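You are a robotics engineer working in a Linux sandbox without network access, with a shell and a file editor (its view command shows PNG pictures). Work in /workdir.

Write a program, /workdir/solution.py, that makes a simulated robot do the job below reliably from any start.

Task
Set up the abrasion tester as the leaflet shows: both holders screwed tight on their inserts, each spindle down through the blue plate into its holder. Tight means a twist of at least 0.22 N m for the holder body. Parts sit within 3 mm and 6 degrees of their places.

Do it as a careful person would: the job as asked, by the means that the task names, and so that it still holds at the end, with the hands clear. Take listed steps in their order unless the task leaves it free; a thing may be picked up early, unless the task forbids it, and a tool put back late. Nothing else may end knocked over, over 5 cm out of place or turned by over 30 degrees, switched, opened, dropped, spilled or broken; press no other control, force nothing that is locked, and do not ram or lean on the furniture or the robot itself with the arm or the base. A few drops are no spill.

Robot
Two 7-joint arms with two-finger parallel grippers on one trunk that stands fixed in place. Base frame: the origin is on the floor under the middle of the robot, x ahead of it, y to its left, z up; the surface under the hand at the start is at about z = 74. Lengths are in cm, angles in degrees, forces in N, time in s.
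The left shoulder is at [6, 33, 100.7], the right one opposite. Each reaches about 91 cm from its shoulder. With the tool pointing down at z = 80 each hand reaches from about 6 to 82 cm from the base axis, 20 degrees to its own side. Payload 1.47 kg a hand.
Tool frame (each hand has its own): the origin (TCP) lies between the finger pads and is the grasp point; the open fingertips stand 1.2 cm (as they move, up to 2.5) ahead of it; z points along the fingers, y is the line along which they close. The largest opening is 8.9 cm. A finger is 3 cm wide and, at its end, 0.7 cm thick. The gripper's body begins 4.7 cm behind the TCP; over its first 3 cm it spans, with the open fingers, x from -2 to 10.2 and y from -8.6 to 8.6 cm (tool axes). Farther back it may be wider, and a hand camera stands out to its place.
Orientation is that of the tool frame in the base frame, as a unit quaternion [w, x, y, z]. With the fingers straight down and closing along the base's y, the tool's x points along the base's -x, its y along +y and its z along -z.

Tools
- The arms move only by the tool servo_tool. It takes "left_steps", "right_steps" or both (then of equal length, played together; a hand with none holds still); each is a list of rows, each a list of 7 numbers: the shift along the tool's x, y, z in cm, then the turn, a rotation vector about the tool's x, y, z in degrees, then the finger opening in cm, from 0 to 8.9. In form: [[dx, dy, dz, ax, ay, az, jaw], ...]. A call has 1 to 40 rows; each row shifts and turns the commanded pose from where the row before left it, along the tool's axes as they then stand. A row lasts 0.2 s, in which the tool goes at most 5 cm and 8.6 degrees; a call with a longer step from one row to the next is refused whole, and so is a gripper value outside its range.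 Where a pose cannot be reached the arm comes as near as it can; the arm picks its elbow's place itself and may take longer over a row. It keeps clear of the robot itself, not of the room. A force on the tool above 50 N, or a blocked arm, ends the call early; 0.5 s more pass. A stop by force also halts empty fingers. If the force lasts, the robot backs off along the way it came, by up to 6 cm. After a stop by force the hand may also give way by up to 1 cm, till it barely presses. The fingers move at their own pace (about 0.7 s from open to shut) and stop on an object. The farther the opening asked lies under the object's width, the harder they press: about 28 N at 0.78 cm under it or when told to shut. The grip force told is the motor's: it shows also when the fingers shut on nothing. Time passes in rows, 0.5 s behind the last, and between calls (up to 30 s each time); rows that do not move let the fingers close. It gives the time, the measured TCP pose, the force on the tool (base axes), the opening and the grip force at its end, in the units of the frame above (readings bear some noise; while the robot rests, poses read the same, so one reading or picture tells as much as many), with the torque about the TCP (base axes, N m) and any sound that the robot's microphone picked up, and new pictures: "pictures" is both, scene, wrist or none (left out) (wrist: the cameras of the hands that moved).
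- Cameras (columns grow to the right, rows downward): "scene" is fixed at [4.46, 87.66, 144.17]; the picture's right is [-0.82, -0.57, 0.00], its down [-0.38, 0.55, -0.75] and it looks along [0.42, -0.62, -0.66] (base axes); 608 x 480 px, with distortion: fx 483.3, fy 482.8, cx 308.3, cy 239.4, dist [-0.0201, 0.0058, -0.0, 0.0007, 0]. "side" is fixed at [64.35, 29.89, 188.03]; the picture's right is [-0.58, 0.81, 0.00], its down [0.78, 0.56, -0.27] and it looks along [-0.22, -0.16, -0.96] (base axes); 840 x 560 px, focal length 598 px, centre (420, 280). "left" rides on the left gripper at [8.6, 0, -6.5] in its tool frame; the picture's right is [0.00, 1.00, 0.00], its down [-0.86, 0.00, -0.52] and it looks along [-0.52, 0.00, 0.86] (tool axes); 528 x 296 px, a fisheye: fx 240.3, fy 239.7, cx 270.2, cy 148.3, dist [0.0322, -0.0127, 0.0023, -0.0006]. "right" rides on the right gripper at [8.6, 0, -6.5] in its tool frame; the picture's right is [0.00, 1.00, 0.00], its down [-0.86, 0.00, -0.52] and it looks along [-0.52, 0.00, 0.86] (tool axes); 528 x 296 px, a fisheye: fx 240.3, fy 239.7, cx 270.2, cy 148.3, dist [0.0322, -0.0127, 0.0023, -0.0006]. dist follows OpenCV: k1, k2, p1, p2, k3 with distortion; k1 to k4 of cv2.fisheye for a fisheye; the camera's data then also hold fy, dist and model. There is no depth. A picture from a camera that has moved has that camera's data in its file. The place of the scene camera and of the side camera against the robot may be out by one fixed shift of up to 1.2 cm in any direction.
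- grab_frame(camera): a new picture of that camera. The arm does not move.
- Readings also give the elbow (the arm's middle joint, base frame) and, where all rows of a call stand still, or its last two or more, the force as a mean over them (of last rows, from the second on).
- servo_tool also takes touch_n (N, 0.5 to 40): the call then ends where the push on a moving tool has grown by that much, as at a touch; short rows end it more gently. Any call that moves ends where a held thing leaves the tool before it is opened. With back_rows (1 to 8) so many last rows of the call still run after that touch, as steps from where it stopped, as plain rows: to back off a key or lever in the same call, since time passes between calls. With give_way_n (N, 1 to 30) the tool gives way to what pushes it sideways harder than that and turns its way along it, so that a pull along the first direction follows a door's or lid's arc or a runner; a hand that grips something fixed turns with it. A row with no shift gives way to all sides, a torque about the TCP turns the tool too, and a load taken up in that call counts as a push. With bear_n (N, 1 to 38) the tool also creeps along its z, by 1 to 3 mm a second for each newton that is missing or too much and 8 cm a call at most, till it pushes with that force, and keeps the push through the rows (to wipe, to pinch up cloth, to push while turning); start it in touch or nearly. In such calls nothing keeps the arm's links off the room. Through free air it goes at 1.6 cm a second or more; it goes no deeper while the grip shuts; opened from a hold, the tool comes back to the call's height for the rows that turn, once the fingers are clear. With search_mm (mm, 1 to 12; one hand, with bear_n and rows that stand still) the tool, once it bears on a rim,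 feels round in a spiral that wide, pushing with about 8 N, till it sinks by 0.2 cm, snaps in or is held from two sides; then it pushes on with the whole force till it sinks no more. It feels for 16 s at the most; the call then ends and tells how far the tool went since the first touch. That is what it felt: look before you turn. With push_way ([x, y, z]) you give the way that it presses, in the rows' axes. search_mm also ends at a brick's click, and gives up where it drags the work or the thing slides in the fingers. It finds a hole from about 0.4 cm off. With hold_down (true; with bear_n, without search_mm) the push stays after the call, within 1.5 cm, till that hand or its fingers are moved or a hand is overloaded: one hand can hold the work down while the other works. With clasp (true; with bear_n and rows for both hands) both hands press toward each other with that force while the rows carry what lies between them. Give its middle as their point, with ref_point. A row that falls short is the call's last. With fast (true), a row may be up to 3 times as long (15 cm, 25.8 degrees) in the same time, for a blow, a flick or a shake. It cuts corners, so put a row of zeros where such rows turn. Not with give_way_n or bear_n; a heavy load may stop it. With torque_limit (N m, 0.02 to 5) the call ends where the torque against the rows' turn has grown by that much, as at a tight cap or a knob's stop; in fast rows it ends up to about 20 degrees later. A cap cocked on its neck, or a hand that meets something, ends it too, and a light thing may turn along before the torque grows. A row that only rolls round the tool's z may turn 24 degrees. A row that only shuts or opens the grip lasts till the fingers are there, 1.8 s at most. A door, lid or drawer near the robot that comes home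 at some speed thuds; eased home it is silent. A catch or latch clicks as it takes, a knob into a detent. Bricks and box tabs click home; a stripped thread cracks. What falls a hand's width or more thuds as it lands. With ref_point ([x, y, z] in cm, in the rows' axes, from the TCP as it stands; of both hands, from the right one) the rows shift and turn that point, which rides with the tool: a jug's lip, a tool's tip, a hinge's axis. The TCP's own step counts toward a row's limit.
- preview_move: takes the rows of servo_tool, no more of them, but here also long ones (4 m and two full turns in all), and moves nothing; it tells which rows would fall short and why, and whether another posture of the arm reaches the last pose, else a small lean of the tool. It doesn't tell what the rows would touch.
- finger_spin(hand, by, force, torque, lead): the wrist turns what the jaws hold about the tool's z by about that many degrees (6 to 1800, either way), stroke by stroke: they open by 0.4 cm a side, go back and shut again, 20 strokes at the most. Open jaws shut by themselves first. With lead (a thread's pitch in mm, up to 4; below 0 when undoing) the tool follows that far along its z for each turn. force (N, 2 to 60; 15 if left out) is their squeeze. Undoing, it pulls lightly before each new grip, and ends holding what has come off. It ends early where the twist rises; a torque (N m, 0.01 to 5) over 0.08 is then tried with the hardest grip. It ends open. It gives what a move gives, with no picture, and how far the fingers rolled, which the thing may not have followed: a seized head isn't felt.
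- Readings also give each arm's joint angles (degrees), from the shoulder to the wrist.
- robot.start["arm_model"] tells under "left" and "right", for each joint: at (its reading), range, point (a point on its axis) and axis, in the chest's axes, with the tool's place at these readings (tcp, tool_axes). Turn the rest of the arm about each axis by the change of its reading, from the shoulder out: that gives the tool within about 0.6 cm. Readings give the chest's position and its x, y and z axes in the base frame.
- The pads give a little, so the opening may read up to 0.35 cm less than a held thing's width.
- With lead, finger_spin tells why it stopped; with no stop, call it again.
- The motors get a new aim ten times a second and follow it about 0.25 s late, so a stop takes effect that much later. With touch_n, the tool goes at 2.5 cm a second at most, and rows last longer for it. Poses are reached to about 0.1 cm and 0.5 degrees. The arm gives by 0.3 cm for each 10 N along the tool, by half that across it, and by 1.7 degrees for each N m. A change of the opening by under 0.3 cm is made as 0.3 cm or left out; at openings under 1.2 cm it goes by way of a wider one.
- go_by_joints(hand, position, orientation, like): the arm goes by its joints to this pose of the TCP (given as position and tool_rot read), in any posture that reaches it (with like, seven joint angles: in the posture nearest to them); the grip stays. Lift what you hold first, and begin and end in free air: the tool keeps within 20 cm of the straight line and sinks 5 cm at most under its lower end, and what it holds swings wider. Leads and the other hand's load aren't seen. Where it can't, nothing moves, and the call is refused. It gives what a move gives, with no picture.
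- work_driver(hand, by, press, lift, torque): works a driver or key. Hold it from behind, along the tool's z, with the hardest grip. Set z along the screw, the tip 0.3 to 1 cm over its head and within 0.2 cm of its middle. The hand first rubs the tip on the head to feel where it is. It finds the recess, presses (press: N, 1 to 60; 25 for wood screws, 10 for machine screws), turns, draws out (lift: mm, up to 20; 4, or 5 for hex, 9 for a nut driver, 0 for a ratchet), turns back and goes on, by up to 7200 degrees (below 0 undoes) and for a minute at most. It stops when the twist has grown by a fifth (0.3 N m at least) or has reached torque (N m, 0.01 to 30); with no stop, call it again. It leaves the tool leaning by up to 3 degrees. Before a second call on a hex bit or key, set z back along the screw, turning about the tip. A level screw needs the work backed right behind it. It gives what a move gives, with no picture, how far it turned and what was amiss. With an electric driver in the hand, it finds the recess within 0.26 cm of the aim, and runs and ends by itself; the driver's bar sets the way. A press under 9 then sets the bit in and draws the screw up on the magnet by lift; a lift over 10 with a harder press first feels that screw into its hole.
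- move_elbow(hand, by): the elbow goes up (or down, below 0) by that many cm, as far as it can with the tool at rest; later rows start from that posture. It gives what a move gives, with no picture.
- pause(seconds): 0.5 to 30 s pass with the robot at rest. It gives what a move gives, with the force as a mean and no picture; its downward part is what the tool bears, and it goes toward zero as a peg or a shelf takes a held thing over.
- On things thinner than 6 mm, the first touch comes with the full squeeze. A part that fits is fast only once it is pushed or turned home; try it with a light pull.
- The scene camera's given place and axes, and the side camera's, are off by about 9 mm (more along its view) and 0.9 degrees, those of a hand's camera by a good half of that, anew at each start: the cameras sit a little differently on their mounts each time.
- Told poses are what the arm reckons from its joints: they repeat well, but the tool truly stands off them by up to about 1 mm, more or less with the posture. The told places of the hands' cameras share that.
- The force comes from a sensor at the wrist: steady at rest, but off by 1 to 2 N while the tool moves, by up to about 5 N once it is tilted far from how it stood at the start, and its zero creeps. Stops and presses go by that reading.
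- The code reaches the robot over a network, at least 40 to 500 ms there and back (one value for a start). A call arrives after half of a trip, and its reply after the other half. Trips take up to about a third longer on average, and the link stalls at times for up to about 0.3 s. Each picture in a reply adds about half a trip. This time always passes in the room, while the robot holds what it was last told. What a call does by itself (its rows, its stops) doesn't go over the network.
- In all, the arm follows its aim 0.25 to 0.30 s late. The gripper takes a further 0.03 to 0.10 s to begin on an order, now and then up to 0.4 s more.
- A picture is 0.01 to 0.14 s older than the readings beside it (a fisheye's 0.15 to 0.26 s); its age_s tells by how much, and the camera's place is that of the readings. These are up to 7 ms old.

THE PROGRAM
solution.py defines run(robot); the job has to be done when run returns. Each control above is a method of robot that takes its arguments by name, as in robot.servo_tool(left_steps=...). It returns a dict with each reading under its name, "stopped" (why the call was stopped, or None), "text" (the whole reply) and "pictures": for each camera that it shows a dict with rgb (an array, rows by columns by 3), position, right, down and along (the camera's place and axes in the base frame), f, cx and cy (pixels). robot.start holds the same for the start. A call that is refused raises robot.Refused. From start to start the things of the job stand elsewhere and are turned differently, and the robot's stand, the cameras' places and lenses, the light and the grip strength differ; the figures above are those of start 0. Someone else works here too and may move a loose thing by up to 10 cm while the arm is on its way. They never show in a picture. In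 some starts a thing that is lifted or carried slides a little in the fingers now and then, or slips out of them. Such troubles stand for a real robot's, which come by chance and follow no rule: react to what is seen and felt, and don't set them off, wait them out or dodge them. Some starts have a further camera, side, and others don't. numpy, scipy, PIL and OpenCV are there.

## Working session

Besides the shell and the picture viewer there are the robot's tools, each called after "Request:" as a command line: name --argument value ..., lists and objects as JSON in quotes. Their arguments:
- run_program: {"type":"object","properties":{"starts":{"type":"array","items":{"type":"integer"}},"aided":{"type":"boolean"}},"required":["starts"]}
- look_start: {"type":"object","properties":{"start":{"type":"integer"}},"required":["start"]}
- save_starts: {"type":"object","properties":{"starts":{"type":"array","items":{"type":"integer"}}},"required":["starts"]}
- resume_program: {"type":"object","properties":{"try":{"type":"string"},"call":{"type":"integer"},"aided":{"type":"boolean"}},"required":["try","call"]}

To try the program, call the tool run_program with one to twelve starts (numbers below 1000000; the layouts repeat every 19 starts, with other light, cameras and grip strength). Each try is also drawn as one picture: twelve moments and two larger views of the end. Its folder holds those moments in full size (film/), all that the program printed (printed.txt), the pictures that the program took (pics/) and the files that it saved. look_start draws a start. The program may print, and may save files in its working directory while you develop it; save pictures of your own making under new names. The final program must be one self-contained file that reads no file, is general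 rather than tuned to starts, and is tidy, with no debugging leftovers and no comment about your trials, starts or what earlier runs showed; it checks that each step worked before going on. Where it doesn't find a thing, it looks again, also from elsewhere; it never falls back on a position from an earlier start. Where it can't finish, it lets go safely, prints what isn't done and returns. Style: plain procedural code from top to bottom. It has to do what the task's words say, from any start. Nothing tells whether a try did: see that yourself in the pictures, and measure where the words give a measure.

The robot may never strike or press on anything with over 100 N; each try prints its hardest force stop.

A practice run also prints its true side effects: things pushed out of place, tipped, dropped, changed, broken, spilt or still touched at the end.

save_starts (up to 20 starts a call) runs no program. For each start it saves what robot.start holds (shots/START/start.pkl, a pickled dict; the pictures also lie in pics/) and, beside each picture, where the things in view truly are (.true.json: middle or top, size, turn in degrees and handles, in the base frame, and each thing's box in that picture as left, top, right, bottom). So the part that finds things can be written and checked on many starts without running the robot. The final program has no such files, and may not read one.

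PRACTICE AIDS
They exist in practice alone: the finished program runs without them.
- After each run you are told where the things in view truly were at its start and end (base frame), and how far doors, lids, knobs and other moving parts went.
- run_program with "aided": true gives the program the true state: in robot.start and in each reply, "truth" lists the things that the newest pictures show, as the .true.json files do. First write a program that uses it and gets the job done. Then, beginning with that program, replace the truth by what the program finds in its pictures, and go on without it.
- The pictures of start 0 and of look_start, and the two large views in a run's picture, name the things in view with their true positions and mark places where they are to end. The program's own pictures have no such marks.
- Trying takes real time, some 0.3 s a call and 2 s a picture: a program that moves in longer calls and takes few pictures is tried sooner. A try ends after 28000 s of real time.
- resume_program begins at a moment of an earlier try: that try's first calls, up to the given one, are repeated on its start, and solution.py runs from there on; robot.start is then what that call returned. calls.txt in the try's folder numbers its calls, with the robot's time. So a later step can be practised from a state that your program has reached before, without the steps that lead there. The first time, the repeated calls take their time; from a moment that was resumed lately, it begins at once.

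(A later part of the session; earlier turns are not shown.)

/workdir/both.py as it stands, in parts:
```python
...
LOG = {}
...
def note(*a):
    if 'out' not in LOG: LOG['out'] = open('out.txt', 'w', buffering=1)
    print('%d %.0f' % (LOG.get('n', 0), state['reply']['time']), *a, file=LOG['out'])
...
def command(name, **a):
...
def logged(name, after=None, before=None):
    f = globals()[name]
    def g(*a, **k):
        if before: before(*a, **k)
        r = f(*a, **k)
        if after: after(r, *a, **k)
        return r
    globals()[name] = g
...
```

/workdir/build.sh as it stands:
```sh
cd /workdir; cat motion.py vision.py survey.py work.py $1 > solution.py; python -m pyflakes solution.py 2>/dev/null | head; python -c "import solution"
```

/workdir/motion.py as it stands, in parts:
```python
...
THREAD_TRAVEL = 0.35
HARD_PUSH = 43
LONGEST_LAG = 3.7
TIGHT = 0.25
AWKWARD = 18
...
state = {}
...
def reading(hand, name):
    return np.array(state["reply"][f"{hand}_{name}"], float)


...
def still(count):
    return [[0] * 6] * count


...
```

```bash
cd /workdir && grep -v move_elbow runs/038_start77/out.txt | cut -c1-200
```

```text
457 878 air limit 0.04 NO STOP
458 880 air limit 0.03 NO STOP
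459 883 air limit 0.02 NO STOP
460 885 air limit 0.02 NO STOP
461 888 air limit 0.02 NO STOP
462 890 air limit 0.02 NO STOP
463 892 air limit 0.02 NO STOP
464 894 air limit 0.02 NO STOP
465 896 air limit 0.02 NO STOP
466 899 air limit 0.02 NO STOP
468 902   see look_at_holder base [0.04 0.   0.  ] sh 0.88  err [ 0.03 -0.05  0.  ] tilt 0/0
468 902   see look_at_holder body [0.   0.01 0.  ] sh 0.83  err [ 0.02 -0.09  0.05] tilt 0/0
560 1088   tight True -0.007954164959926402
577 1112 MOVED specimen cup [67.6, 28.7, 79.5] [67.8, 29.0, 79.5] 0
577 1112 MOVED holder body [67.6, 28.7, 81.5] [67.8, 29.0, 81.2] 0
577 1112   see look_at_holder base [ 0.04 -0.02  0.  ] sh 0.91  err [ 0.03 -0.07  0.  ] tilt 0/0
577 1112   see look_at_holder body [ 0.02 -0.15  0.  ] sh 0.90  err [ 0.01 -0.17  0.  ] tilt 0/0
592 1136 force [ 1.8 -0.3 39.9] limit 0.33 twist -0.05 NO STOP [0.1  0.32 0.07] [67.87 28.88 83.91]
594 1139 force [ 0.4 -0.8 40.3] limit 0.31 twist -0.06 stopped in row 3 (le [ 0.11  0.12 -0.01] [67.85 28.9  83.93]
598 1147 force [-1.5  0.9 40. ] limit 0.33 twist -0.03 NO STOP [0.18 0.75 0.05] [67.89 28.7  83.93]
612 1169 force [ 0.4 -1.5 40.5] limit 0.31 twist -0.11 NO STOP [-0.26  0.22  0.12] [67.9  28.84 83.93]
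620 1180 force [ 0.8 -0.7 41.4] limit 0.29 twist -0.03 stopped in row 3 (le [0.07 0.02 0.  ] [67.89 28.92 83.94]
625 1190 force [ 0.2 -0.7 41. ] limit 0.31 twist -0.08 NO STOP [0.22 0.48 0.12] [67.86 28.87 83.93]
628 1194 force [ 0.3 -1.1 40.5] limit 0.29 twist 0.02 stopped in row 3 (le [ 0.14  0.19 -0.01] [67.81 28.92 83.93]
633 1201 force [-0.5 -1.1 39.9] limit 0.31 twist -0.03 stopped in row 3 (le [0.17 0.25 0.  ] [67.76 28.92 83.94]
639 1213 force [ 0.7 -0.9 39.9] limit 0.33 twist -0.07 NO STOP [0.21 0.39 0.08] [67.77 28.87 83.93]
644 1220 force [-0.6 -1.6 41. ] limit 0.31 twist -0.03 stopped in row 3 (le [ 0.1   0.16 -0.01] [67.74 28.94 83.93]
667 1255 force [ 0.7 -0.4  9.7] limit 0.11 twist -0.01 NO STOP [0.12 0.05 0.01] [67.85 28.94 83.95]
669 1259 force [ 0.7 -0.6  9.6] limit 0.09 twist -0.03 NO STOP [ 0.06  0.04 -0.04] [67.87 28.97 84.  ]
671 1263 force [ 0.7 -0.8  9.5] limit 0.07 twist -0.05 NO STOP [0.11 0.03 0.02] [67.82 29.   84.03]
673 1266 force [ 0.2 -0.4 10. ] limit 0.05 twist -0.02 stopped in row 2 (le [ 0.16  0.04 -0.03] [67.82 29.04 84.05]
677 1274 force [-1.4  0.3 10.2] limit 0.07 twist -0.04 NO STOP [ 0.19 -0.04  0.01] [67.88 29.06 84.05]
679 1276 force [ 0.5 -0.3  9.3] limit 0.05 twist -0.03 stopped in row 2 (le [0.13 0.   0.  ] [67.88 29.06 84.06]
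683 1282 force [-0.7 -0.2  8.8] limit 0.07 twist -0.03 stopped in row 3 (le [ 0.1  -0.07 -0.01] [67.88 29.05 84.06]
687 1291 force [-0.2  0.6 10. ] limit 0.09 twist -0.02 NO STOP [ 0.14 -0.03  0.01] [67.89 29.07 84.06]
689 1294 force [0.  0.1 9.9] limit 0.07 twist -0.03 stopped in row 5 (le [ 0.1   0.   -0.02] [67.87 29.06 84.06]
692 1301 force [-0.4 -0.2  8.9] limit 0.09 twist -0.03 NO STOP [0.02 0.04 0.02] [67.9  29.03 84.06]
713 1332 force [-1.   0.4 20. ] limit 0.18 twist -0.07 NO STOP [0.08 0.06 0.02] [67.89 28.97 84.03]
715 1337 force [-1.   0.4 20.1] limit 0.16 twist -0.06 NO STOP [ 0.01 -0.02  0.02] [67.9  28.96 84.03]
717 1342 force [ 1.  -0.2 19.7] limit 0.14 twist -0.08 NO STOP [0.09 0.08 0.05] [67.9  28.98 84.03]
719 1348 force [ 1.1 -0.4 20. ] limit 0.12 twist -0.08 NO STOP [0.11 0.05 0.03] [67.89 28.98 84.03]
721 1350 force [-1.   0.6 20.1] limit 0.10 twist -0.07 stopped in row 3 (le [ 0.06  0.04 -0.02] [67.86 29.   84.05]
726 1359 force [ 1.9 -0.1 18.1] limit 0.12 twist -0.07 stopped in row 5 (le [0.11 0.02 0.  ] [67.88 28.98 84.04]
732 1370 force [ 1.1  0.1 19.4] limit 0.14 twist -0.06 NO STOP [ 0.01 -0.06  0.04] [67.84 28.92 84.04]
734 1373 force [ 1.   0.9 19.6] limit 0.12 twist -0.07 stopped in row 3 (le [0.14 0.   0.  ] [67.8  28.92 84.05]
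739 1383 force [-0.2 -0.3 20.1] limit 0.14 twist -0.07 NO STOP [0.09 0.09 0.04] [67.86 28.98 84.05]
741 1385 force [ 0.4  0.2 20. ] limit 0.12 twist -0.03 stopped in row 3 (le [ 0.09 -0.03  0.  ] [67.85 28.98 84.06]
770 1430 force [ 0.8  0.4 30.2] limit 0.25 twist -0.05 NO STOP [ 0.02 -0.07  0.06] [67.9  28.96 84.01]
772 1433 force [-0.1  0.1 30.7] limit 0.23 twist -0.06 stopped in row 6 (le [ 0.07  0.04 -0.01] [67.87 28.99 84.02]
777 1442 force [-0.3  0.1 29. ] limit 0.25 twist -0.07 NO STOP [0.22 0.05 0.09] [67.86 28.97 84.01]
779 1446 force [ 0.   0.2 29.3] limit 0.23 twist -0.04 stopped in row 4 (le [0.21 0.1  0.01] [67.83 28.96 84.03]
784 1455 force [ 0.1  0.1 29.1] limit 0.25 twist -0.03 NO STOP [0.17 0.06 0.09] [67.81 28.94 84.01]
786 1458 force [ 0.1  0.3 29.2] limit 0.23 twist -0.04 stopped in row 3 (le [0.26 0.05 0.01] [67.78 28.93 84.03]
791 1465 force [ 0.7 -1.3 29.4] limit 0.25 twist -0.03 stopped in row 3 (le [0.25 0.06 0.01] [67.78 28.93 84.06]
796 1475 force [-0.1 -0.3 28.9] limit 0.27 twist -0.05 NO STOP [0.19 0.03 0.06] [67.76 28.97 84.05]
798 1480 force [ 0.7  0.2 28.6] limit 0.25 twist -0.03 NO STOP [ 0.2  -0.01  0.11] [67.72 29.   84.02]
800 1484 force [-2.2  0.3 29.9] limit 0.23 twist -0.05 NO STOP [0.15 0.01 0.06] [67.72 28.99 84.02]
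```

```bash
cd /workdir && sed -i 's/^HARD_PUSH = 43/HARD_PUSH = 42/; s/^TIGHT = 0.25/TIGHT = 0.26/' motion.py && grep -h -B1 "left the tool" runs/03[06]_*/log.txt | grep "left the tool\|stopped in row" | cut -c1-140 | head -20; grep -h "slipped out" runs/03[06]_*/out.txt; cat > drill2.py <<'E'


import random
_play = play
def play(hand, rows, **options):
    thing = state['held'][hand]
    if thing and LOG.get('drop') is not None and sys._getframe(2).f_code.co_name == 'travel':
        k = min(int(LOG.pop('drop') * len(rows)), len(rows) - 1)
        if k > 36: _play(hand, rows[:k - 10]); rows = rows[k - 10:]; k = 10
        jaw = state['jaw'][hand]; state['jaw'][hand] = thing['grip']['width'] + 2.5
        rows = [[*map(float, r), jaw if i < k else state['jaw'][hand]] for i, r in enumerate((rows + still(3))[:k + 2])]
        command('servo_tool', **{hand + '_steps': rows})
        note('DROPPED', thing['kind'], 'row', k, reading(hand, 'position'))
        return None
    return _play(hand, rows, **options)
def maybe_drop(r, thing, grip):
    if 'rng' not in LOG: LOG['rng'] = random.Random(int(state['robot'].start['pictures']['scene']['rgb'].sum()))
    LOG.pop('drop', None)
    if not thing.get('dropped') and LOG['rng'].random() < 0.36:
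        LOG['drop'] = LOG['rng'].uniform(0.3, 1.0); thing['dropped'] = True
logged('pick', maybe_drop)
E
cat aided.py drill2.py > both.py; sh build.sh both.py
```

```text
115 248 l move<rise<pick 5 [-0.    0.   -2.5   0.16  0.   -0.  ] jaw 3.8 -> [46.83  5.78 78.92] [-70.    0.1] F [ 0.1 -0.1  0.2] T [0.02 0. 
570 1119 r travel<place<serve 36 [  3.1  -36.53  -9.07  13.94  -0.25 -26.44] jaw 0.9 -> [52.75 23.04 89.03] [45.8 27.9] F [0.9 0.3 0.1] T [-
232 480 r travel<place<serve 26 [ 15.24 -52.84  -3.34  17.1    0.26 -46.99] jaw 0.2 -> [ 67.99 -16.22  89.55] [18. 20.] F [0.  0.1 0. ] T [ 
156 340 l travel<place<serve 32 [  1.8    7.44  -5.51 -43.3    0.45 205.39] jaw 3.8 -> [30.81 39.22 81.86] [128.   12.1] F [ 0.1 -0.6  0.5] 
353 677 l move<rise<pick 5 [ 0.   -0.   -2.5  -0.25  0.   -0.  ] jaw 1.1 -> [40.44  4.42 80.99] [-40.1   0.1] F [0.1 0.3 0. ] T [-0.05  0.02
96 228 l travel<place<serve 14 [ 17.74  21.15 -10.07  -0.02  -0.11  29.98] jaw 0.0 -> [50.39 30.46 86.83] [-4.2  0. ] F [0.7 0.2 0.2] T [-0.
523 1032 TROUBLE the plate slipped out
217 400 TROUBLE the body slipped out
220 481 TROUBLE the body slipped out
633 1174 TROUBLE the spindle slipped out
511 1022 TROUBLE the ball slipped out
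115 248 TROUBLE the cup slipped out
570 1119 TROUBLE the ball slipped out
232 480 TROUBLE the insert slipped out
156 340 TROUBLE the cup slipped out
353 677 TROUBLE the body slipped out
96 228 TROUBLE the ring slipped out
```

Request:
run_program --starts '[84,85,86,87,88,89,90,91,92,93,94,95]' --aided true

```text
start 84: the program ran to its end; ended at 1933 s after 928 calls; force stops 0; side effects: none; picture: runs/039_start84/film.png
truly, at the start (base frame, cm): abrasion tester base middle [43.0, 12.0, 79.4], turned -90.0 degrees; guide plate middle [62.2, 48.9, 75.6], turned 179.0 degrees; steel ball middle [62.0, 8.2, 74.9], turned 44.0 degrees; steel ball middle [27.6, -17.0, 74.9], turned -174.0 degrees; steel ball middle [46.7, -20.9, 74.9], turned -89.0 degrees; clamp ring middle [35.1, 41.0, 74.7], turned 85.0 degrees; specimen cup middle [28.3, 22.7, 74.7], turned 94.0 degrees; pressing insert middle [28.6, 3.4, 74.9], turned -34.0 degrees; spindle middle [58.5, -23.2, 79.4], turned -90.0 degrees; loading weight middle [37.2, -9.9, 75.3], turned -66.0 degrees; clamp ring middle [37.3, 60.0, 74.7], turned 152.0 degrees; specimen cup middle [58.7, 0.2, 74.7], turned 129.0 degrees; pressing insert middle [40.4, -21.8, 74.9], turned 93.0 degrees; spindle middle [58.5, -27.8, 79.4], turned -90.0 degrees; loading weight middle [33.6, -17.9, 75.3], turned 170.0 degrees; holder body middle [48.1, -29.6, 75.6], turned -24.0 degrees
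truly, at the end (base frame, cm): abrasion tester base middle [43.0, 12.0, 79.4], turned -90.0 degrees; guide plate middle [43.9, 12.1, 85.2], turned -90.0 degrees; steel ball middle [48.6, 0.7, 82.6], turned 54.0 degrees; steel ball middle [48.6, 23.1, 82.6], turned -136.0 degrees; steel ball middle [39.0, 12.0, 82.6], turned -83.0 degrees; clamp ring middle [41.0, 4.2, 78.1], turned -55.0 degrees; specimen cup middle [41.1, 19.8, 79.5], turned -168.0 degrees; pressing insert middle [41.0, 4.1, 80.0], turned -29.0 degrees; spindle middle [41.0, 4.3, 86.5], turned -101.0 degrees; loading weight middle [41.1, 4.3, 89.2], turned 54.0 degrees; clamp ring middle [41.1, 19.8, 78.1], turned 90.0 degrees; specimen cup middle [41.0, 4.2, 79.5], turned 90.0 degrees; pressing insert middle [41.1, 19.7, 80.0], turned -139.0 degrees; spindle middle [41.0, 19.9, 86.5], turned 40.0 degrees; loading weight middle [41.0, 19.9, 89.2], turned 160.0 degrees; holder body middle [41.0, 4.2, 81.2], turned 70.0 degrees

start 85: the program ran to its end; ended at 2427 s after 958 calls; force stops 0; side effects: none; picture: runs/039_start85/film.png
truly, at the start (base frame, cm): abrasion tester base middle [36.3, 26.7, 79.4], turned -88.0 degrees; guide plate middle [52.1, 62.8, 75.6], turned -87.0 degrees; steel ball middle [52.6, 25.7, 74.9], turned 68.0 degrees; steel ball middle [23.8, -1.4, 74.9], turned -116.0 degrees; steel ball middle [23.4, 4.0, 74.9], turned -65.0 degrees; clamp ring middle [33.7, 51.7, 74.7], turned -96.0 degrees; specimen cup middle [24.0, -12.1, 74.7], turned -179.0 degrees; pressing insert middle [22.1, 24.8, 74.9], turned -12.0 degrees; spindle middle [52.6, -8.6, 79.4], turned -92.0 degrees; loading weight middle [32.9, -5.4, 75.3], turned -144.0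 degrees; clamp ring middle [33.7, 72.8, 74.7], turned 163.0 degrees; specimen cup middle [35.3, -25.5, 74.7], turned 61.0 degrees; pressing insert middle [60.6, -4.9, 74.9], turned -24.0 degrees; spindle middle [52.5, -13.2, 79.4], turned -92.0 degrees; loading weight middle [45.1, -21.7, 75.3], turned -27.0 degrees; holder body middle [42.3, 3.6, 75.6], turned 104.0 degrees
truly, at the end (base frame, cm): abrasion tester base middle [36.3, 26.7, 79.4], turned -88.0 degrees; guide plate middle [37.2, 26.7, 85.2], turned -88.0 degrees; steel ball middle [41.5, 38.0, 82.6], turned -24.0 degrees; steel ball middle [32.2, 26.6, 82.6], turned -104.0 degrees; steel ball middle [42.4, 15.5, 82.6], turned -50.0 degrees; clamp ring middle [34.0, 34.4, 78.1], turned -127.0 degrees; specimen cup middle [34.0, 34.3, 79.5], turned -177.0 degrees; pressing insert middle [33.9, 34.3, 80.0], turned 10.0 degrees; spindle middle [34.1, 34.5, 86.5], turned 20.0 degrees; loading weight middle [34.2, 34.7, 89.2], turned 26.0 degrees; clamp ring middle [34.6, 18.7, 78.1], turned 97.0 degrees; specimen cup middle [34.5, 18.9, 79.5], turned 84.0 degrees; pressing insert middle [34.6, 19.0, 80.0], turned 55.0 degrees; spindle middle [34.5, 18.9, 86.5], turned -2.0 degrees; loading weight middle [34.6, 18.8, 89.2], turned -3.0 degrees; holder body middle [34.5, 18.9, 81.2], turned 165.0 degrees

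start 86: the program ran to its end; ended at 1689 s after 733 calls; force stops 0; side effects: none; picture: runs/039_start86/film.png
truly, at the start (base frame, cm): abrasion tester base middle [53.0, 17.0, 79.4], turned -90.0 degrees; guide plate middle [72.5, 58.5, 75.6], turned -157.0 degrees; steel ball middle [70.0, -4.3, 75.5], turned -98.0 degrees; steel ball middle [78.0, -23.8, 74.9], turned -131.0 degrees; steel ball middle [57.3, -25.4, 74.9], turned -166.0 degrees; clamp ring middle [44.4, 44.8, 74.7], turned -148.0 degrees; specimen cup middle [68.4, 21.1, 74.7], turned -43.0 degrees; pressing insert middle [38.5, 3.0, 74.9], turned 9.0 degrees; spindle middle [68.4, -14.0, 79.4], turned -89.0 degrees; loading weight middle [37.7, 15.5, 75.3], turned -71.0 degrees; clamp ring middle [46.2, 63.7, 74.7], turned -4.0 degrees; specimen cup middle [65.5, -31.7, 74.7], turned 170.0 degrees; pressing insert middle [57.9, -8.6, 74.9], turned 130.0 degrees; spindle middle [68.4, -18.6, 79.4], turned -89.0 degrees; loading weight middle [55.5, -31.0, 75.3], turned -179.0 degrees; holder body middle [47.4, -29.5, 75.6], turned -46.0 degrees
truly, at the end (base frame, cm): abrasion tester base middle [53.0, 17.0, 79.4], turned -90.0 degrees; guide plate middle [54.0, 17.0, 85.2], turned -90.0 degrees; steel ball middle [58.7, 28.1, 82.6], turned -66.0 degrees; steel ball middle [49.1, 16.9, 82.6], turned -91.0 degrees; steel ball middle [58.8, 5.7, 82.6], turned -164.0 degrees; clamp ring middle [51.1, 9.1, 78.1], turned 172.0 degrees; specimen cup middle [51.1, 24.7, 79.5], turned 12.0 degrees; pressing insert middle [51.1, 9.2, 80.0], turned 60.0 degrees; spindle middle [51.1, 24.8, 86.5], turned -60.0 degrees; loading weight middle [51.0, 24.8, 89.2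], turned 79.0 degrees; clamp ring middle [51.0, 24.8, 78.1], turned -45.0 degrees; specimen cup middle [51.0, 9.1, 79.5], turned -179.0 degrees; pressing insert middle [51.0, 24.7, 80.0], turned 87.0 degrees; spindle middle [51.1, 9.2, 86.5], turned -90.0 degrees; loading weight middle [51.1, 9.1, 89.2], turned -139.0 degrees; holder body middle [51.1, 24.7, 81.2], turned 49.0 degrees

start 87: the program ran to its end; ended at 2887 s after 1124 calls; force stops 0; side effects: abr spindle0 on the floor; picture: runs/039_start87/film.png
truly, at the start (base frame, cm): abrasion tester base middle [43.5, 23.2, 79.4], turned -93.0 degrees; guide plate middle [57.3, 60.2, 75.6], turned -58.0 degrees; steel ball middle [57.7, 7.9, 74.9], turned 43.0 degrees; steel ball middle [48.7, 3.0, 74.9], turned 145.0 degrees; steel ball middle [33.9, 3.3, 74.9], turned -37.0 degrees; clamp ring middle [33.7, 50.1, 74.7], turned -92.0 degrees; specimen cup middle [27.6, 14.4, 74.7], turned 62.0 degrees; pressing insert middle [27.6, -7.5, 74.9], turned 92.0 degrees; spindle middle [58.5, -13.2, 79.4], turned -90.0 degrees; loading weight middle [48.2, -4.7, 75.3], turned 14.0 degrees; clamp ring middle [32.7, 70.7, 74.7], turned 10.0 degrees; specimen cup middle [32.2, -27.3, 74.7], turned -2.0 degrees; pressing insert middle [36.9, -3.4, 74.9], turned -96.0 degrees; spindle middle [58.5, -17.8, 79.4], turned -90.0 degrees; loading weight middle [50.4, -21.5, 75.3], turned -22.0 degrees; holder body middle [35.5, -17.2, 75.6], turned -150.0 degrees
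truly, at the end (base frame, cm): abrasion tester base middle [43.5, 23.2, 79.4], turned -93.0 degrees; guide plate middle [44.4, 23.2, 85.2], turned -93.0 degrees; steel ball middle [49.8, 33.9, 82.6], turned 83.0 degrees; steel ball middle [39.5, 23.3, 82.6], turned 126.0 degrees; steel ball middle [48.5, 11.7, 82.6], turned -69.0 degrees; clamp ring middle [42.0, 31.0, 78.1], turned -84.0 degrees; specimen cup middle [41.1, 15.5, 79.5], turned 91.0 degrees; pressing insert middle [41.9, 31.0, 80.0], turned -153.0 degrees; spindle middle [-3.4, 54.6, 1.0], turned 34.0 degrees; loading weight middle [48.2, -4.7, 75.3], turned 14.0 degrees; clamp ring middle [41.1, 15.5, 78.1], turned -7.0 degrees; specimen cup middle [41.9, 31.0, 79.5], turned 147.0 degrees; pressing insert middle [41.0, 15.5, 80.0], turned 15.0 degrees; spindle middle [41.0, 15.5, 86.5], turned -40.0 degrees; loading weight middle [50.4, -21.5, 75.3], turned -22.0 degrees; holder body middle [41.9, 31.0, 81.2], turned -170.0 degrees
Stopped because one spindle is nowhere to be seen. Not done: the steps for spindle, weight.

start 88: the program ran to its end; ended at 1604 s after 613 calls; force stops 0; side effects: none; picture: runs/039_start88/film.png
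truly, at the start (base frame, cm): abrasion tester base middle [58.0, 27.0, 79.4], turned -90.0 degrees; guide plate middle [76.6, 57.3, 75.6], turned 0.0 degrees; steel ball middle [77.8, 13.5, 74.9], turned -126.0 degrees; steel ball middle [46.6, -5.5, 74.9], turned 162.0 degrees; steel ball middle [81.7, -11.1, 74.9], turned -37.0 degrees; clamp ring middle [54.0, 55.5, 74.7], turned -84.0 degrees; specimen cup middle [46.0, 4.9, 74.7], turned 83.0 degrees; pressing insert middle [51.7, -2.6, 74.9], turned -13.0 degrees; spindle middle [74.7, -6.5, 79.4], turned -92.0 degrees; loading weight middle [63.3, 2.8, 75.3], turned -25.0 degrees; clamp ring middle [55.6, 75.6, 74.7], turned 126.0 degrees; specimen cup middle [73.0, 25.3, 74.7], turned 44.0 degrees; pressing insert middle [43.8, 11.9, 74.9], turned -158.0 degrees; spindle middle [74.6, -11.1, 79.4], turned -92.0 degrees; loading weight middle [66.0, -7.5, 75.3], turned -100.0 degrees; holder body middle [64.9, -21.3, 75.6], turned -13.0 degrees
truly, at the end (base frame, cm): abrasion tester base middle [58.0, 27.0, 79.4], turned -90.0 degrees; guide plate middle [76.6, 57.3, 75.6], turned 0.0 degrees; steel ball middle [77.8, 13.5, 74.9], turned -126.0 degrees; steel ball middle [46.6, -5.5, 74.9], turned 162.0 degrees; steel ball middle [81.7, -11.1, 74.9], turned -37.0 degrees; clamp ring middle [56.0, 34.9, 78.1], turned -122.0 degrees; specimen cup middle [56.0, 34.8, 79.5], turned -130.0 degrees; pressing insert middle [56.2, 19.3, 80.0], turned -80.0 degrees; spindle middle [74.7, -6.5, 79.4], turned -92.0 degrees; loading weight middle [63.6, 2.8, 75.3], turned -26.0 degrees; clamp ring middle [56.0, 19.3, 78.1], turned 137.0 degrees; specimen cup middle [56.1, 19.3, 79.5], turned 122.0 degrees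; pressing insert middle [56.0, 34.7, 80.0], turned -92.0 degrees; spindle middle [74.6, -11.1, 79.4], turned -92.0 degrees; loading weight middle [66.0, -7.5, 75.3], turned -100.0 degrees; holder body middle [44.7, 3.5, 75.6], turned 79.0 degrees
Stopped because one body could not be set in its place. Not done: the steps for body, ball, plate, spindle, weight.

start 89: the program ran to its end; ended at 501 s after 194 calls; force stops 0; side effects: none; picture: runs/039_start89/film.png
truly, at the start (base frame, cm): abrasion tester base middle [45.2, 28.2, 79.4], turned -10.0 degrees; guide plate middle [62.9, 60.3, 75.6], turned 5.0 degrees; steel ball middle [74.9, -4.6, 74.9], turned -139.0 degrees; steel ball middle [66.3, 0.3, 74.9], turned 32.0 degrees; steel ball middle [27.2, -6.6, 74.9], turned 101.0 degrees; clamp ring middle [34.2, 55.2, 74.7], turned 82.0 degrees; specimen cup middle [33.4, 8.1, 74.7], turned -146.0 degrees; pressing insert middle [36.6, -0.7, 74.9], turned -107.0 degrees; spindle middle [58.5, -8.2, 79.4], turned -90.0 degrees; loading weight middle [49.7, 7.7, 75.3], turned 38.0 degrees; clamp ring middle [39.6, 74.3, 74.7], turned 13.0 degrees; specimen cup middle [36.5, -7.6, 74.7], turned 171.0 degrees; pressing insert middle [43.0, -1.0, 74.9], turned -169.0 degrees; spindle middle [58.5, -12.8, 79.4], turned -90.0 degrees; loading weight middle [46.9, -21.8, 75.3], turned 75.0 degrees; holder body middle [35.5, -19.4, 75.6], turned 169.0 degrees
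truly, at the end (base frame, cm): abrasion tester base middle [45.2, 28.2, 79.4], turned -10.0 degrees; guide plate middle [62.9, 60.3, 75.6], turned 5.0 degrees; steel ball middle [74.9, -4.6, 74.9], turned -139.0 degrees; steel ball middle [66.3, 0.3, 74.9], turned 32.0 degrees; steel ball middle [27.2, -6.6, 74.9], turned 101.0 degrees; clamp ring middle [52.5, 24.9, 78.1], turned 32.0 degrees; specimen cup middle [37.1, 27.5, 79.5], turned -175.0 degrees; pressing insert middle [36.6, -0.7, 74.9], turned -107.0 degrees; spindle middle [58.5, -8.2, 79.4], turned -90.0 degrees; loading weight middle [49.7, 7.7, 75.3], turned 38.0 degrees; clamp ring middle [37.1, 27.6, 78.1], turned -72.0 degrees; specimen cup middle [52.6, 24.9, 79.5], turned -99.0 degrees; pressing insert middle [49.0, 14.9, 74.9], turned -143.0 degrees; spindle middle [58.5, -12.8, 79.4], turned -90.0 degrees; loading weight middle [46.9, -21.8, 75.3], turned 75.0 degrees; holder body middle [35.5, -19.4, 75.6], turned 169.0 degrees
Stopped because one insert lies where it cannot be taken. Not done: the steps for insert, body, ball, plate, spindle, weight.

start 90: the program ran to its end; ended at 1894 s after 893 calls; force stops 0; side effects: none; picture: runs/039_start90/film.png
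truly, at the start (base frame, cm): abrasion tester base middle [47.2, 14.3, 79.4], turned -4.0 degrees; guide plate middle [65.8, 50.4, 75.6], turned 80.0 degrees; steel ball middle [56.4, -23.3, 74.9], turned 100.0 degrees; steel ball middle [34.6, -10.2, 74.9], turned 12.0 degrees; steel ball middle [51.0, -5.7, 74.9], turned 146.0 degrees; clamp ring middle [39.9, 34.9, 74.7], turned -92.0 degrees; specimen cup middle [34.0, -34.4, 74.7], turned 39.0 degrees; pressing insert middle [42.0, -37.2, 74.9], turned -156.0 degrees; spindle middle [63.5, -24.5, 79.4], turned -93.0 degrees; loading weight middle [60.3, -2.9, 75.3], turned 4.0 degrees; clamp ring middle [46.6, 55.9, 74.7], turned 157.0 degrees; specimen cup middle [44.4, -5.8, 74.7], turned -180.0 degrees; pressing insert middle [41.6, -17.7, 74.9], turned -177.0 degrees; spindle middle [63.3, -29.1, 79.4], turned -93.0 degrees; loading weight middle [50.3, -25.9, 75.3], turned -8.0 degrees; holder body middle [41.1, -26.3, 75.6], turned 65.0 degrees
truly, at the end (base frame, cm): abrasion tester base middle [47.2, 14.3, 79.4], turned -4.0 degrees; guide plate middle [47.3, 15.3, 85.2], turned -4.0 degrees; steel ball middle [47.1, 10.3, 82.6], turned 94.0 degrees; steel ball middle [58.9, 19.2, 82.6], turned -119.0 degrees; steel ball middle [36.5, 21.0, 82.6], turned -45.0 degrees; clamp ring middle [39.3, 12.9, 78.1], turned -172.0 degrees; specimen cup middle [39.3, 13.0, 79.5], turned -150.0 degrees; pressing insert middle [39.3, 12.9, 80.0], turned -36.0 degrees; spindle middle [39.3, 13.0, 86.5], turned -103.0 degrees; loading weight middle [39.3, 13.0, 89.2], turned -67.0 degrees; clamp ring middle [54.8, 11.7, 78.1], turned 103.0 degrees; specimen cup middle [54.9, 11.9, 79.5], turned 55.0 degrees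; pressing insert middle [54.8, 11.9, 80.0], turned -89.0 degrees; spindle middle [54.8, 11.9, 86.5], turned -53.0 degrees; loading weight middle [54.8, 11.9, 89.2], turned -10.0 degrees; holder body middle [39.3, 13.0, 81.2], turned 159.0 degrees

start 91: the program ran to its end; ended at 2367 s after 886 calls; force stops 0; side effects: none; picture: runs/039_start91/film.png
truly, at the start (base frame, cm): abrasion tester base middle [40.5, 25.3, 79.4], turned 2.0 degrees; guide plate middle [60.5, 60.9, 75.6], turned -102.0 degrees; steel ball middle [44.3, 11.6, 74.9], turned -175.0 degrees; steel ball middle [59.6, 18.3, 74.9], turned 143.0 degrees; steel ball middle [32.5, 4.4, 74.9], turned 53.0 degrees; clamp ring middle [42.8, 44.0, 74.7], turned 78.0 degrees; specimen cup middle [24.8, 9.9, 74.7], turned 116.0 degrees; pressing insert middle [49.6, 9.4, 74.9], turned -124.0 degrees; spindle middle [56.1, -14.6, 79.4], turned -97.0 degrees; loading weight middle [38.3, 3.5, 75.3], turned 0.0 degrees; clamp ring middle [42.8, 63.0, 74.7], turned 178.0 degrees; specimen cup middle [42.2, -3.9, 74.7], turned 110.0 degrees; pressing insert middle [33.3, -4.5, 74.9], turned 8.0 degrees; spindle middle [55.5, -19.1, 79.4], turned -97.0 degrees; loading weight middle [45.9, -14.5, 75.3], turned -113.0 degrees; holder body middle [37.0, -12.0, 75.6], turned -178.0 degrees
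truly, at the end (base frame, cm): abrasion tester base middle [40.5, 25.3, 79.4], turned 2.0 degrees; guide plate middle [60.5, 60.9, 75.6], turned -102.0 degrees; steel ball middle [44.3, 11.6, 74.9], turned -175.0 degrees; steel ball middle [59.6, 18.3, 74.9], turned 143.0 degrees; steel ball middle [32.5, 4.4, 74.9], turned 53.0 degrees; clamp ring middle [45.6, 34.5, 79.8], turned 20.0 degrees; specimen cup middle [24.8, 9.9, 74.7], turned 116.0 degrees; pressing insert middle [49.6, 9.4, 74.9], turned -124.0 degrees; spindle middle [56.1, -14.6, 79.4], turned -97.0 degrees; loading weight middle [38.3, 3.5, 75.3], turned 0.0 degrees; clamp ring middle [32.8, 23.0, 78.1], turned 156.0 degrees; specimen cup middle [42.2, -3.9, 74.7], turned 110.0 degrees; pressing insert middle [33.3, -4.5, 74.9], turned 8.0 degrees; spindle middle [55.5, -19.1, 79.4], turned -97.0 degrees; loading weight middle [45.9, -14.5, 75.3], turned -113.0 degrees; holder body middle [37.0, -12.0, 75.6], turned -178.0 degrees
Stopped because one ring could not be set in its place. Not done: the steps for ring, cup, insert, body, ball, plate, spindle, weight.

start 92: the program ran to its end; ended at 1752 s after 779 calls; force stops 0; side effects: none; picture: runs/039_start92/film.png
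truly, at the start (base frame, cm): abrasion tester base middle [49.0, 17.6, 79.4], turned -90.0 degrees; guide plate middle [70.7, 55.4, 75.6], turned -40.0 degrees; steel ball middle [66.1, 0.9, 74.9], turned -47.0 degrees; steel ball middle [62.9, 19.6, 74.9], turned 120.0 degrees; steel ball middle [70.1, -8.7, 74.9], turned 60.0 degrees; clamp ring middle [43.0, 43.0, 74.7], turned -83.0 degrees; specimen cup middle [41.7, -9.8, 74.7], turned 169.0 degrees; pressing insert middle [34.1, -9.8, 74.9], turned -11.0 degrees; spindle middle [63.5, -18.2, 79.4], turned -90.0 degrees; loading weight middle [52.8, -12.7, 75.3], turned 141.0 degrees; clamp ring middle [42.5, 61.2, 74.7], turned -148.0 degrees; specimen cup middle [33.9, 9.6, 74.7], turned 2.0 degrees; pressing insert middle [31.9, -21.0, 74.9], turned -157.0 degrees; spindle middle [63.5, -22.8, 79.4], turned -90.0 degrees; loading weight middle [39.7, -20.7, 75.3], turned -167.0 degrees; holder body middle [42.9, -34.1, 75.6], turned 79.0 degrees
truly, at the end (base frame, cm): abrasion tester base middle [49.0, 17.6, 79.4], turned -90.0 degrees; guide plate middle [49.9, 17.6, 85.2], turned -90.0 degrees; steel ball middle [45.1, 17.5, 82.6], turned 103.0 degrees; steel ball middle [54.5, 28.9, 82.6], turned -170.0 degrees; steel ball middle [54.6, 6.4, 82.6], turned 63.0 degrees; clamp ring middle [46.9, 25.4, 78.1], turned -123.0 degrees; specimen cup middle [47.0, 25.3, 79.5], turned -96.0 degrees; pressing insert middle [47.1, 9.6, 80.0], turned 51.0 degrees; spindle middle [47.1, 9.8, 86.5], turned -100.0 degrees; loading weight middle [47.1, 9.8, 89.2], turned 171.0 degrees; clamp ring middle [47.1, 9.8, 78.1], turned 138.0 degrees; specimen cup middle [47.0, 9.7, 79.5], turned 58.0 degrees; pressing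 insert middle [47.0, 25.3, 80.0], turned 11.0 degrees; spindle middle [47.0, 25.4, 86.5], turned 132.0 degrees; loading weight middle [47.0, 25.4, 89.2], turned -117.0 degrees; holder body middle [47.0, 25.3, 81.2], turned -176.0 degrees

start 93: the program ran to its end; ended at 3427 s after 1305 calls; force stops 1, the hardest at 67 N; side effects: abr ball0 on the floor; picture: runs/039_start93/film.png
truly, at the start (base frame, cm): abrasion tester base middle [47.7, 13.3, 79.4], turned -86.0 degrees; guide plate middle [70.8, 45.5, 75.6], turned 11.0 degrees; steel ball middle [46.2, -9.9, 74.9], turned 8.0 degrees; steel ball middle [65.3, -8.0, 75.5], turned 94.0 degrees; steel ball middle [59.1, -34.0, 74.9], turned 145.0 degrees; clamp ring middle [44.3, 38.2, 74.7], turned -91.0 degrees; specimen cup middle [52.9, -13.1, 74.7], turned 97.0 degrees; pressing insert middle [46.1, -36.2, 74.9], turned -40.0 degrees; spindle middle [63.7, -21.3, 79.4], turned -89.0 degrees; loading weight middle [44.5, -25.1, 75.3], turned -63.0 degrees; clamp ring middle [36.4, 59.8, 74.7], turned 130.0 degrees; specimen cup middle [35.5, -15.3, 74.7], turned 26.0 degrees; pressing insert middle [71.0, -33.8, 74.9], turned 36.0 degrees; spindle middle [63.8, -25.9, 79.4], turned -89.0 degrees; loading weight middle [63.9, 2.8, 75.3], turned 76.0 degrees; holder body middle [60.5, -40.6, 75.6], turned -135.0 degrees
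truly, at the end (base frame, cm): abrasion tester base middle [47.7, 13.3, 79.4], turned -86.0 degrees; guide plate middle [70.8, 45.5, 75.6], turned 11.0 degrees; steel ball middle [68.5, -59.5, 0.9], turned 123.0 degrees; steel ball middle [65.3, -8.0, 75.5], turned 94.0 degrees; steel ball middle [59.1, -34.0, 74.9], turned 145.0 degrees; clamp ring middle [45.3, 21.0, 78.1], turned -122.0 degrees; specimen cup middle [46.3, 5.4, 79.5], turned 57.0 degrees; pressing insert middle [46.2, 5.3, 80.0], turned 32.0 degrees; spindle middle [63.7, -21.3, 79.4], turned -89.0 degrees; loading weight middle [44.5, -25.1, 75.3], turned -63.0 degrees; clamp ring middle [46.2, 5.4, 78.1], turned 59.0 degrees; specimen cup middle [45.3, 21.0, 79.5], turned -115.0 degrees; pressing insert middle [45.3, 21.0, 80.0], turned 131.0 degrees; spindle middle [63.8, -25.9, 79.4], turned -89.0 degrees; loading weight middle [63.9, 2.8, 75.3], turned 76.0 degrees; holder body middle [46.3, 5.4, 81.2], turned -64.0 degrees
Stopped because one ball could not be set in its place. Not done: the steps for ball, plate, spindle, weight.

start 94: the program ran to its end; ended at 3964 s after 1612 calls; force stops 0; side effects: abr ball1 on the floor; picture: runs/039_start94/film.png
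truly, at the start (base frame, cm): abrasion tester base middle [46.3, 27.9, 79.4], turned 87.0 degrees; guide plate middle [63.8, 66.0, 75.6], turned -6.0 degrees; steel ball middle [72.6, -2.3, 74.9], turned 170.0 degrees; steel ball middle [60.9, 25.7, 74.9], turned 112.0 degrees; steel ball middle [43.1, -5.2, 74.9], turned 152.0 degrees; clamp ring middle [35.0, 56.1, 74.7], turned 36.0 degrees; specimen cup middle [37.3, 6.6, 74.7], turned 26.0 degrees; pressing insert middle [30.7, 22.2, 74.9], turned -25.0 degrees; spindle middle [56.0, -11.7, 79.4], turned -92.0 degrees; loading weight middle [35.8, -4.7, 75.3], turned 73.0 degrees; clamp ring middle [38.2, 75.0, 74.7], turned -124.0 degrees; specimen cup middle [47.1, 5.8, 74.7], turned 86.0 degrees; pressing insert middle [63.8, -17.9, 74.9], turned -135.0 degrees; spindle middle [55.9, -16.3, 79.4], turned -92.0 degrees; loading weight middle [47.8, -14.0, 75.3], turned -53.0 degrees; holder body middle [29.9, -19.0, 75.6], turned 8.0 degrees
truly, at the end (base frame, cm): abrasion tester base middle [46.3, 27.9, 79.4], turned 87.0 degrees; guide plate middle [63.8, 66.0, 75.6], turned -6.0 degrees; steel ball middle [72.6, -2.3, 74.9], turned 170.0 degrees; steel ball middle [-117.6, 80.5, 0.9], turned 116.0 degrees; steel ball middle [39.9, 16.9, 82.6], turned 159.0 degrees; clamp ring middle [47.8, 20.0, 78.1], turned -14.0 degrees; specimen cup middle [48.8, 35.6, 79.5], turned 116.0 degrees; pressing insert middle [47.8, 19.9, 80.0], turned 62.0 degrees; spindle middle [56.0, -11.7, 79.4], turned -92.0 degrees; loading weight middle [35.8, -4.7, 75.3], turned 73.0 degrees; clamp ring middle [48.7, 35.6, 78.1], turned -178.0 degrees; specimen cup middle [47.9, 19.9, 79.5], turned -140.0 degrees; pressing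 insert middle [48.7, 35.6, 80.0], turned -72.0 degrees; spindle middle [55.9, -16.3, 79.4], turned -92.0 degrees; loading weight middle [47.8, -14.0, 75.3], turned -53.0 degrees; holder body middle [48.8, 35.6, 81.2], turned 154.0 degrees
Stopped because one ball could not be set in its place. Not done: the steps for ball, plate, spindle, weight.

start 95: the program ran to its end; ended at 1871 s after 831 calls; force stops 0; side effects: none; picture: runs/039_start95/film.png
truly, at the start (base frame, cm): abrasion tester base middle [54.7, 18.5, 79.4], turned -176.0 degrees; guide plate middle [64.1, 45.0, 75.6], turned -96.0 degrees; steel ball middle [58.1, 1.4, 74.9], turned 122.0 degrees; steel ball middle [46.3, -20.2, 74.9], turned -3.0 degrees; steel ball middle [46.8, -24.1, 74.9], turned -76.0 degrees; clamp ring middle [43.1, 41.0, 74.7], turned 9.0 degrees; specimen cup middle [49.3, 0.4, 74.7], turned 82.0 degrees; pressing insert middle [40.1, 3.1, 74.9], turned -174.0 degrees; spindle middle [68.4, -17.7, 79.4], turned -89.0 degrees; loading weight middle [58.7, -7.5, 75.3], turned 131.0 degrees; clamp ring middle [46.0, 59.9, 74.7], turned -123.0 degrees; specimen cup middle [49.6, -7.8, 74.7], turned 16.0 degrees; pressing insert middle [65.5, 3.7, 74.9], turned -72.0 degrees; spindle middle [68.5, -22.3, 79.4], turned -89.0 degrees; loading weight middle [38.0, -5.9, 75.3], turned 62.0 degrees; holder body middle [39.2, -24.9, 75.6], turned 97.0 degrees
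truly, at the end (base frame, cm): abrasion tester base middle [54.7, 18.5, 79.4], turned -176.0 degrees; guide plate middle [54.8, 17.7, 85.2], turned -176.0 degrees; steel ball middle [66.4, 13.7, 82.6], turned -127.0 degrees; steel ball middle [54.4, 22.7, 82.6], turned 126.0 degrees; steel ball middle [44.1, 12.0, 82.6], turned -151.0 degrees; clamp ring middle [46.7, 19.9, 78.1], turned -20.0 degrees; specimen cup middle [62.4, 21.1, 79.5], turned 100.0 degrees; pressing insert middle [46.9, 19.9, 80.0], turned -85.0 degrees; spindle middle [62.4, 21.2, 86.5], turned -130.0 degrees; loading weight middle [46.9, 19.9, 89.2], turned 45.0 degrees; clamp ring middle [62.4, 21.1, 78.1], turned 177.0 degrees; specimen cup middle [46.9, 19.9, 79.5], turned 154.0 degrees; pressing insert middle [62.4, 21.1, 80.0], turned 64.0 degrees; spindle middle [46.9, 20.0, 86.5], turned -81.0 degrees; loading weight middle [62.3, 21.2, 89.2], turned 172.0 degrees; holder body middle [62.4, 21.1, 81.2], turned -109.0 degrees
```

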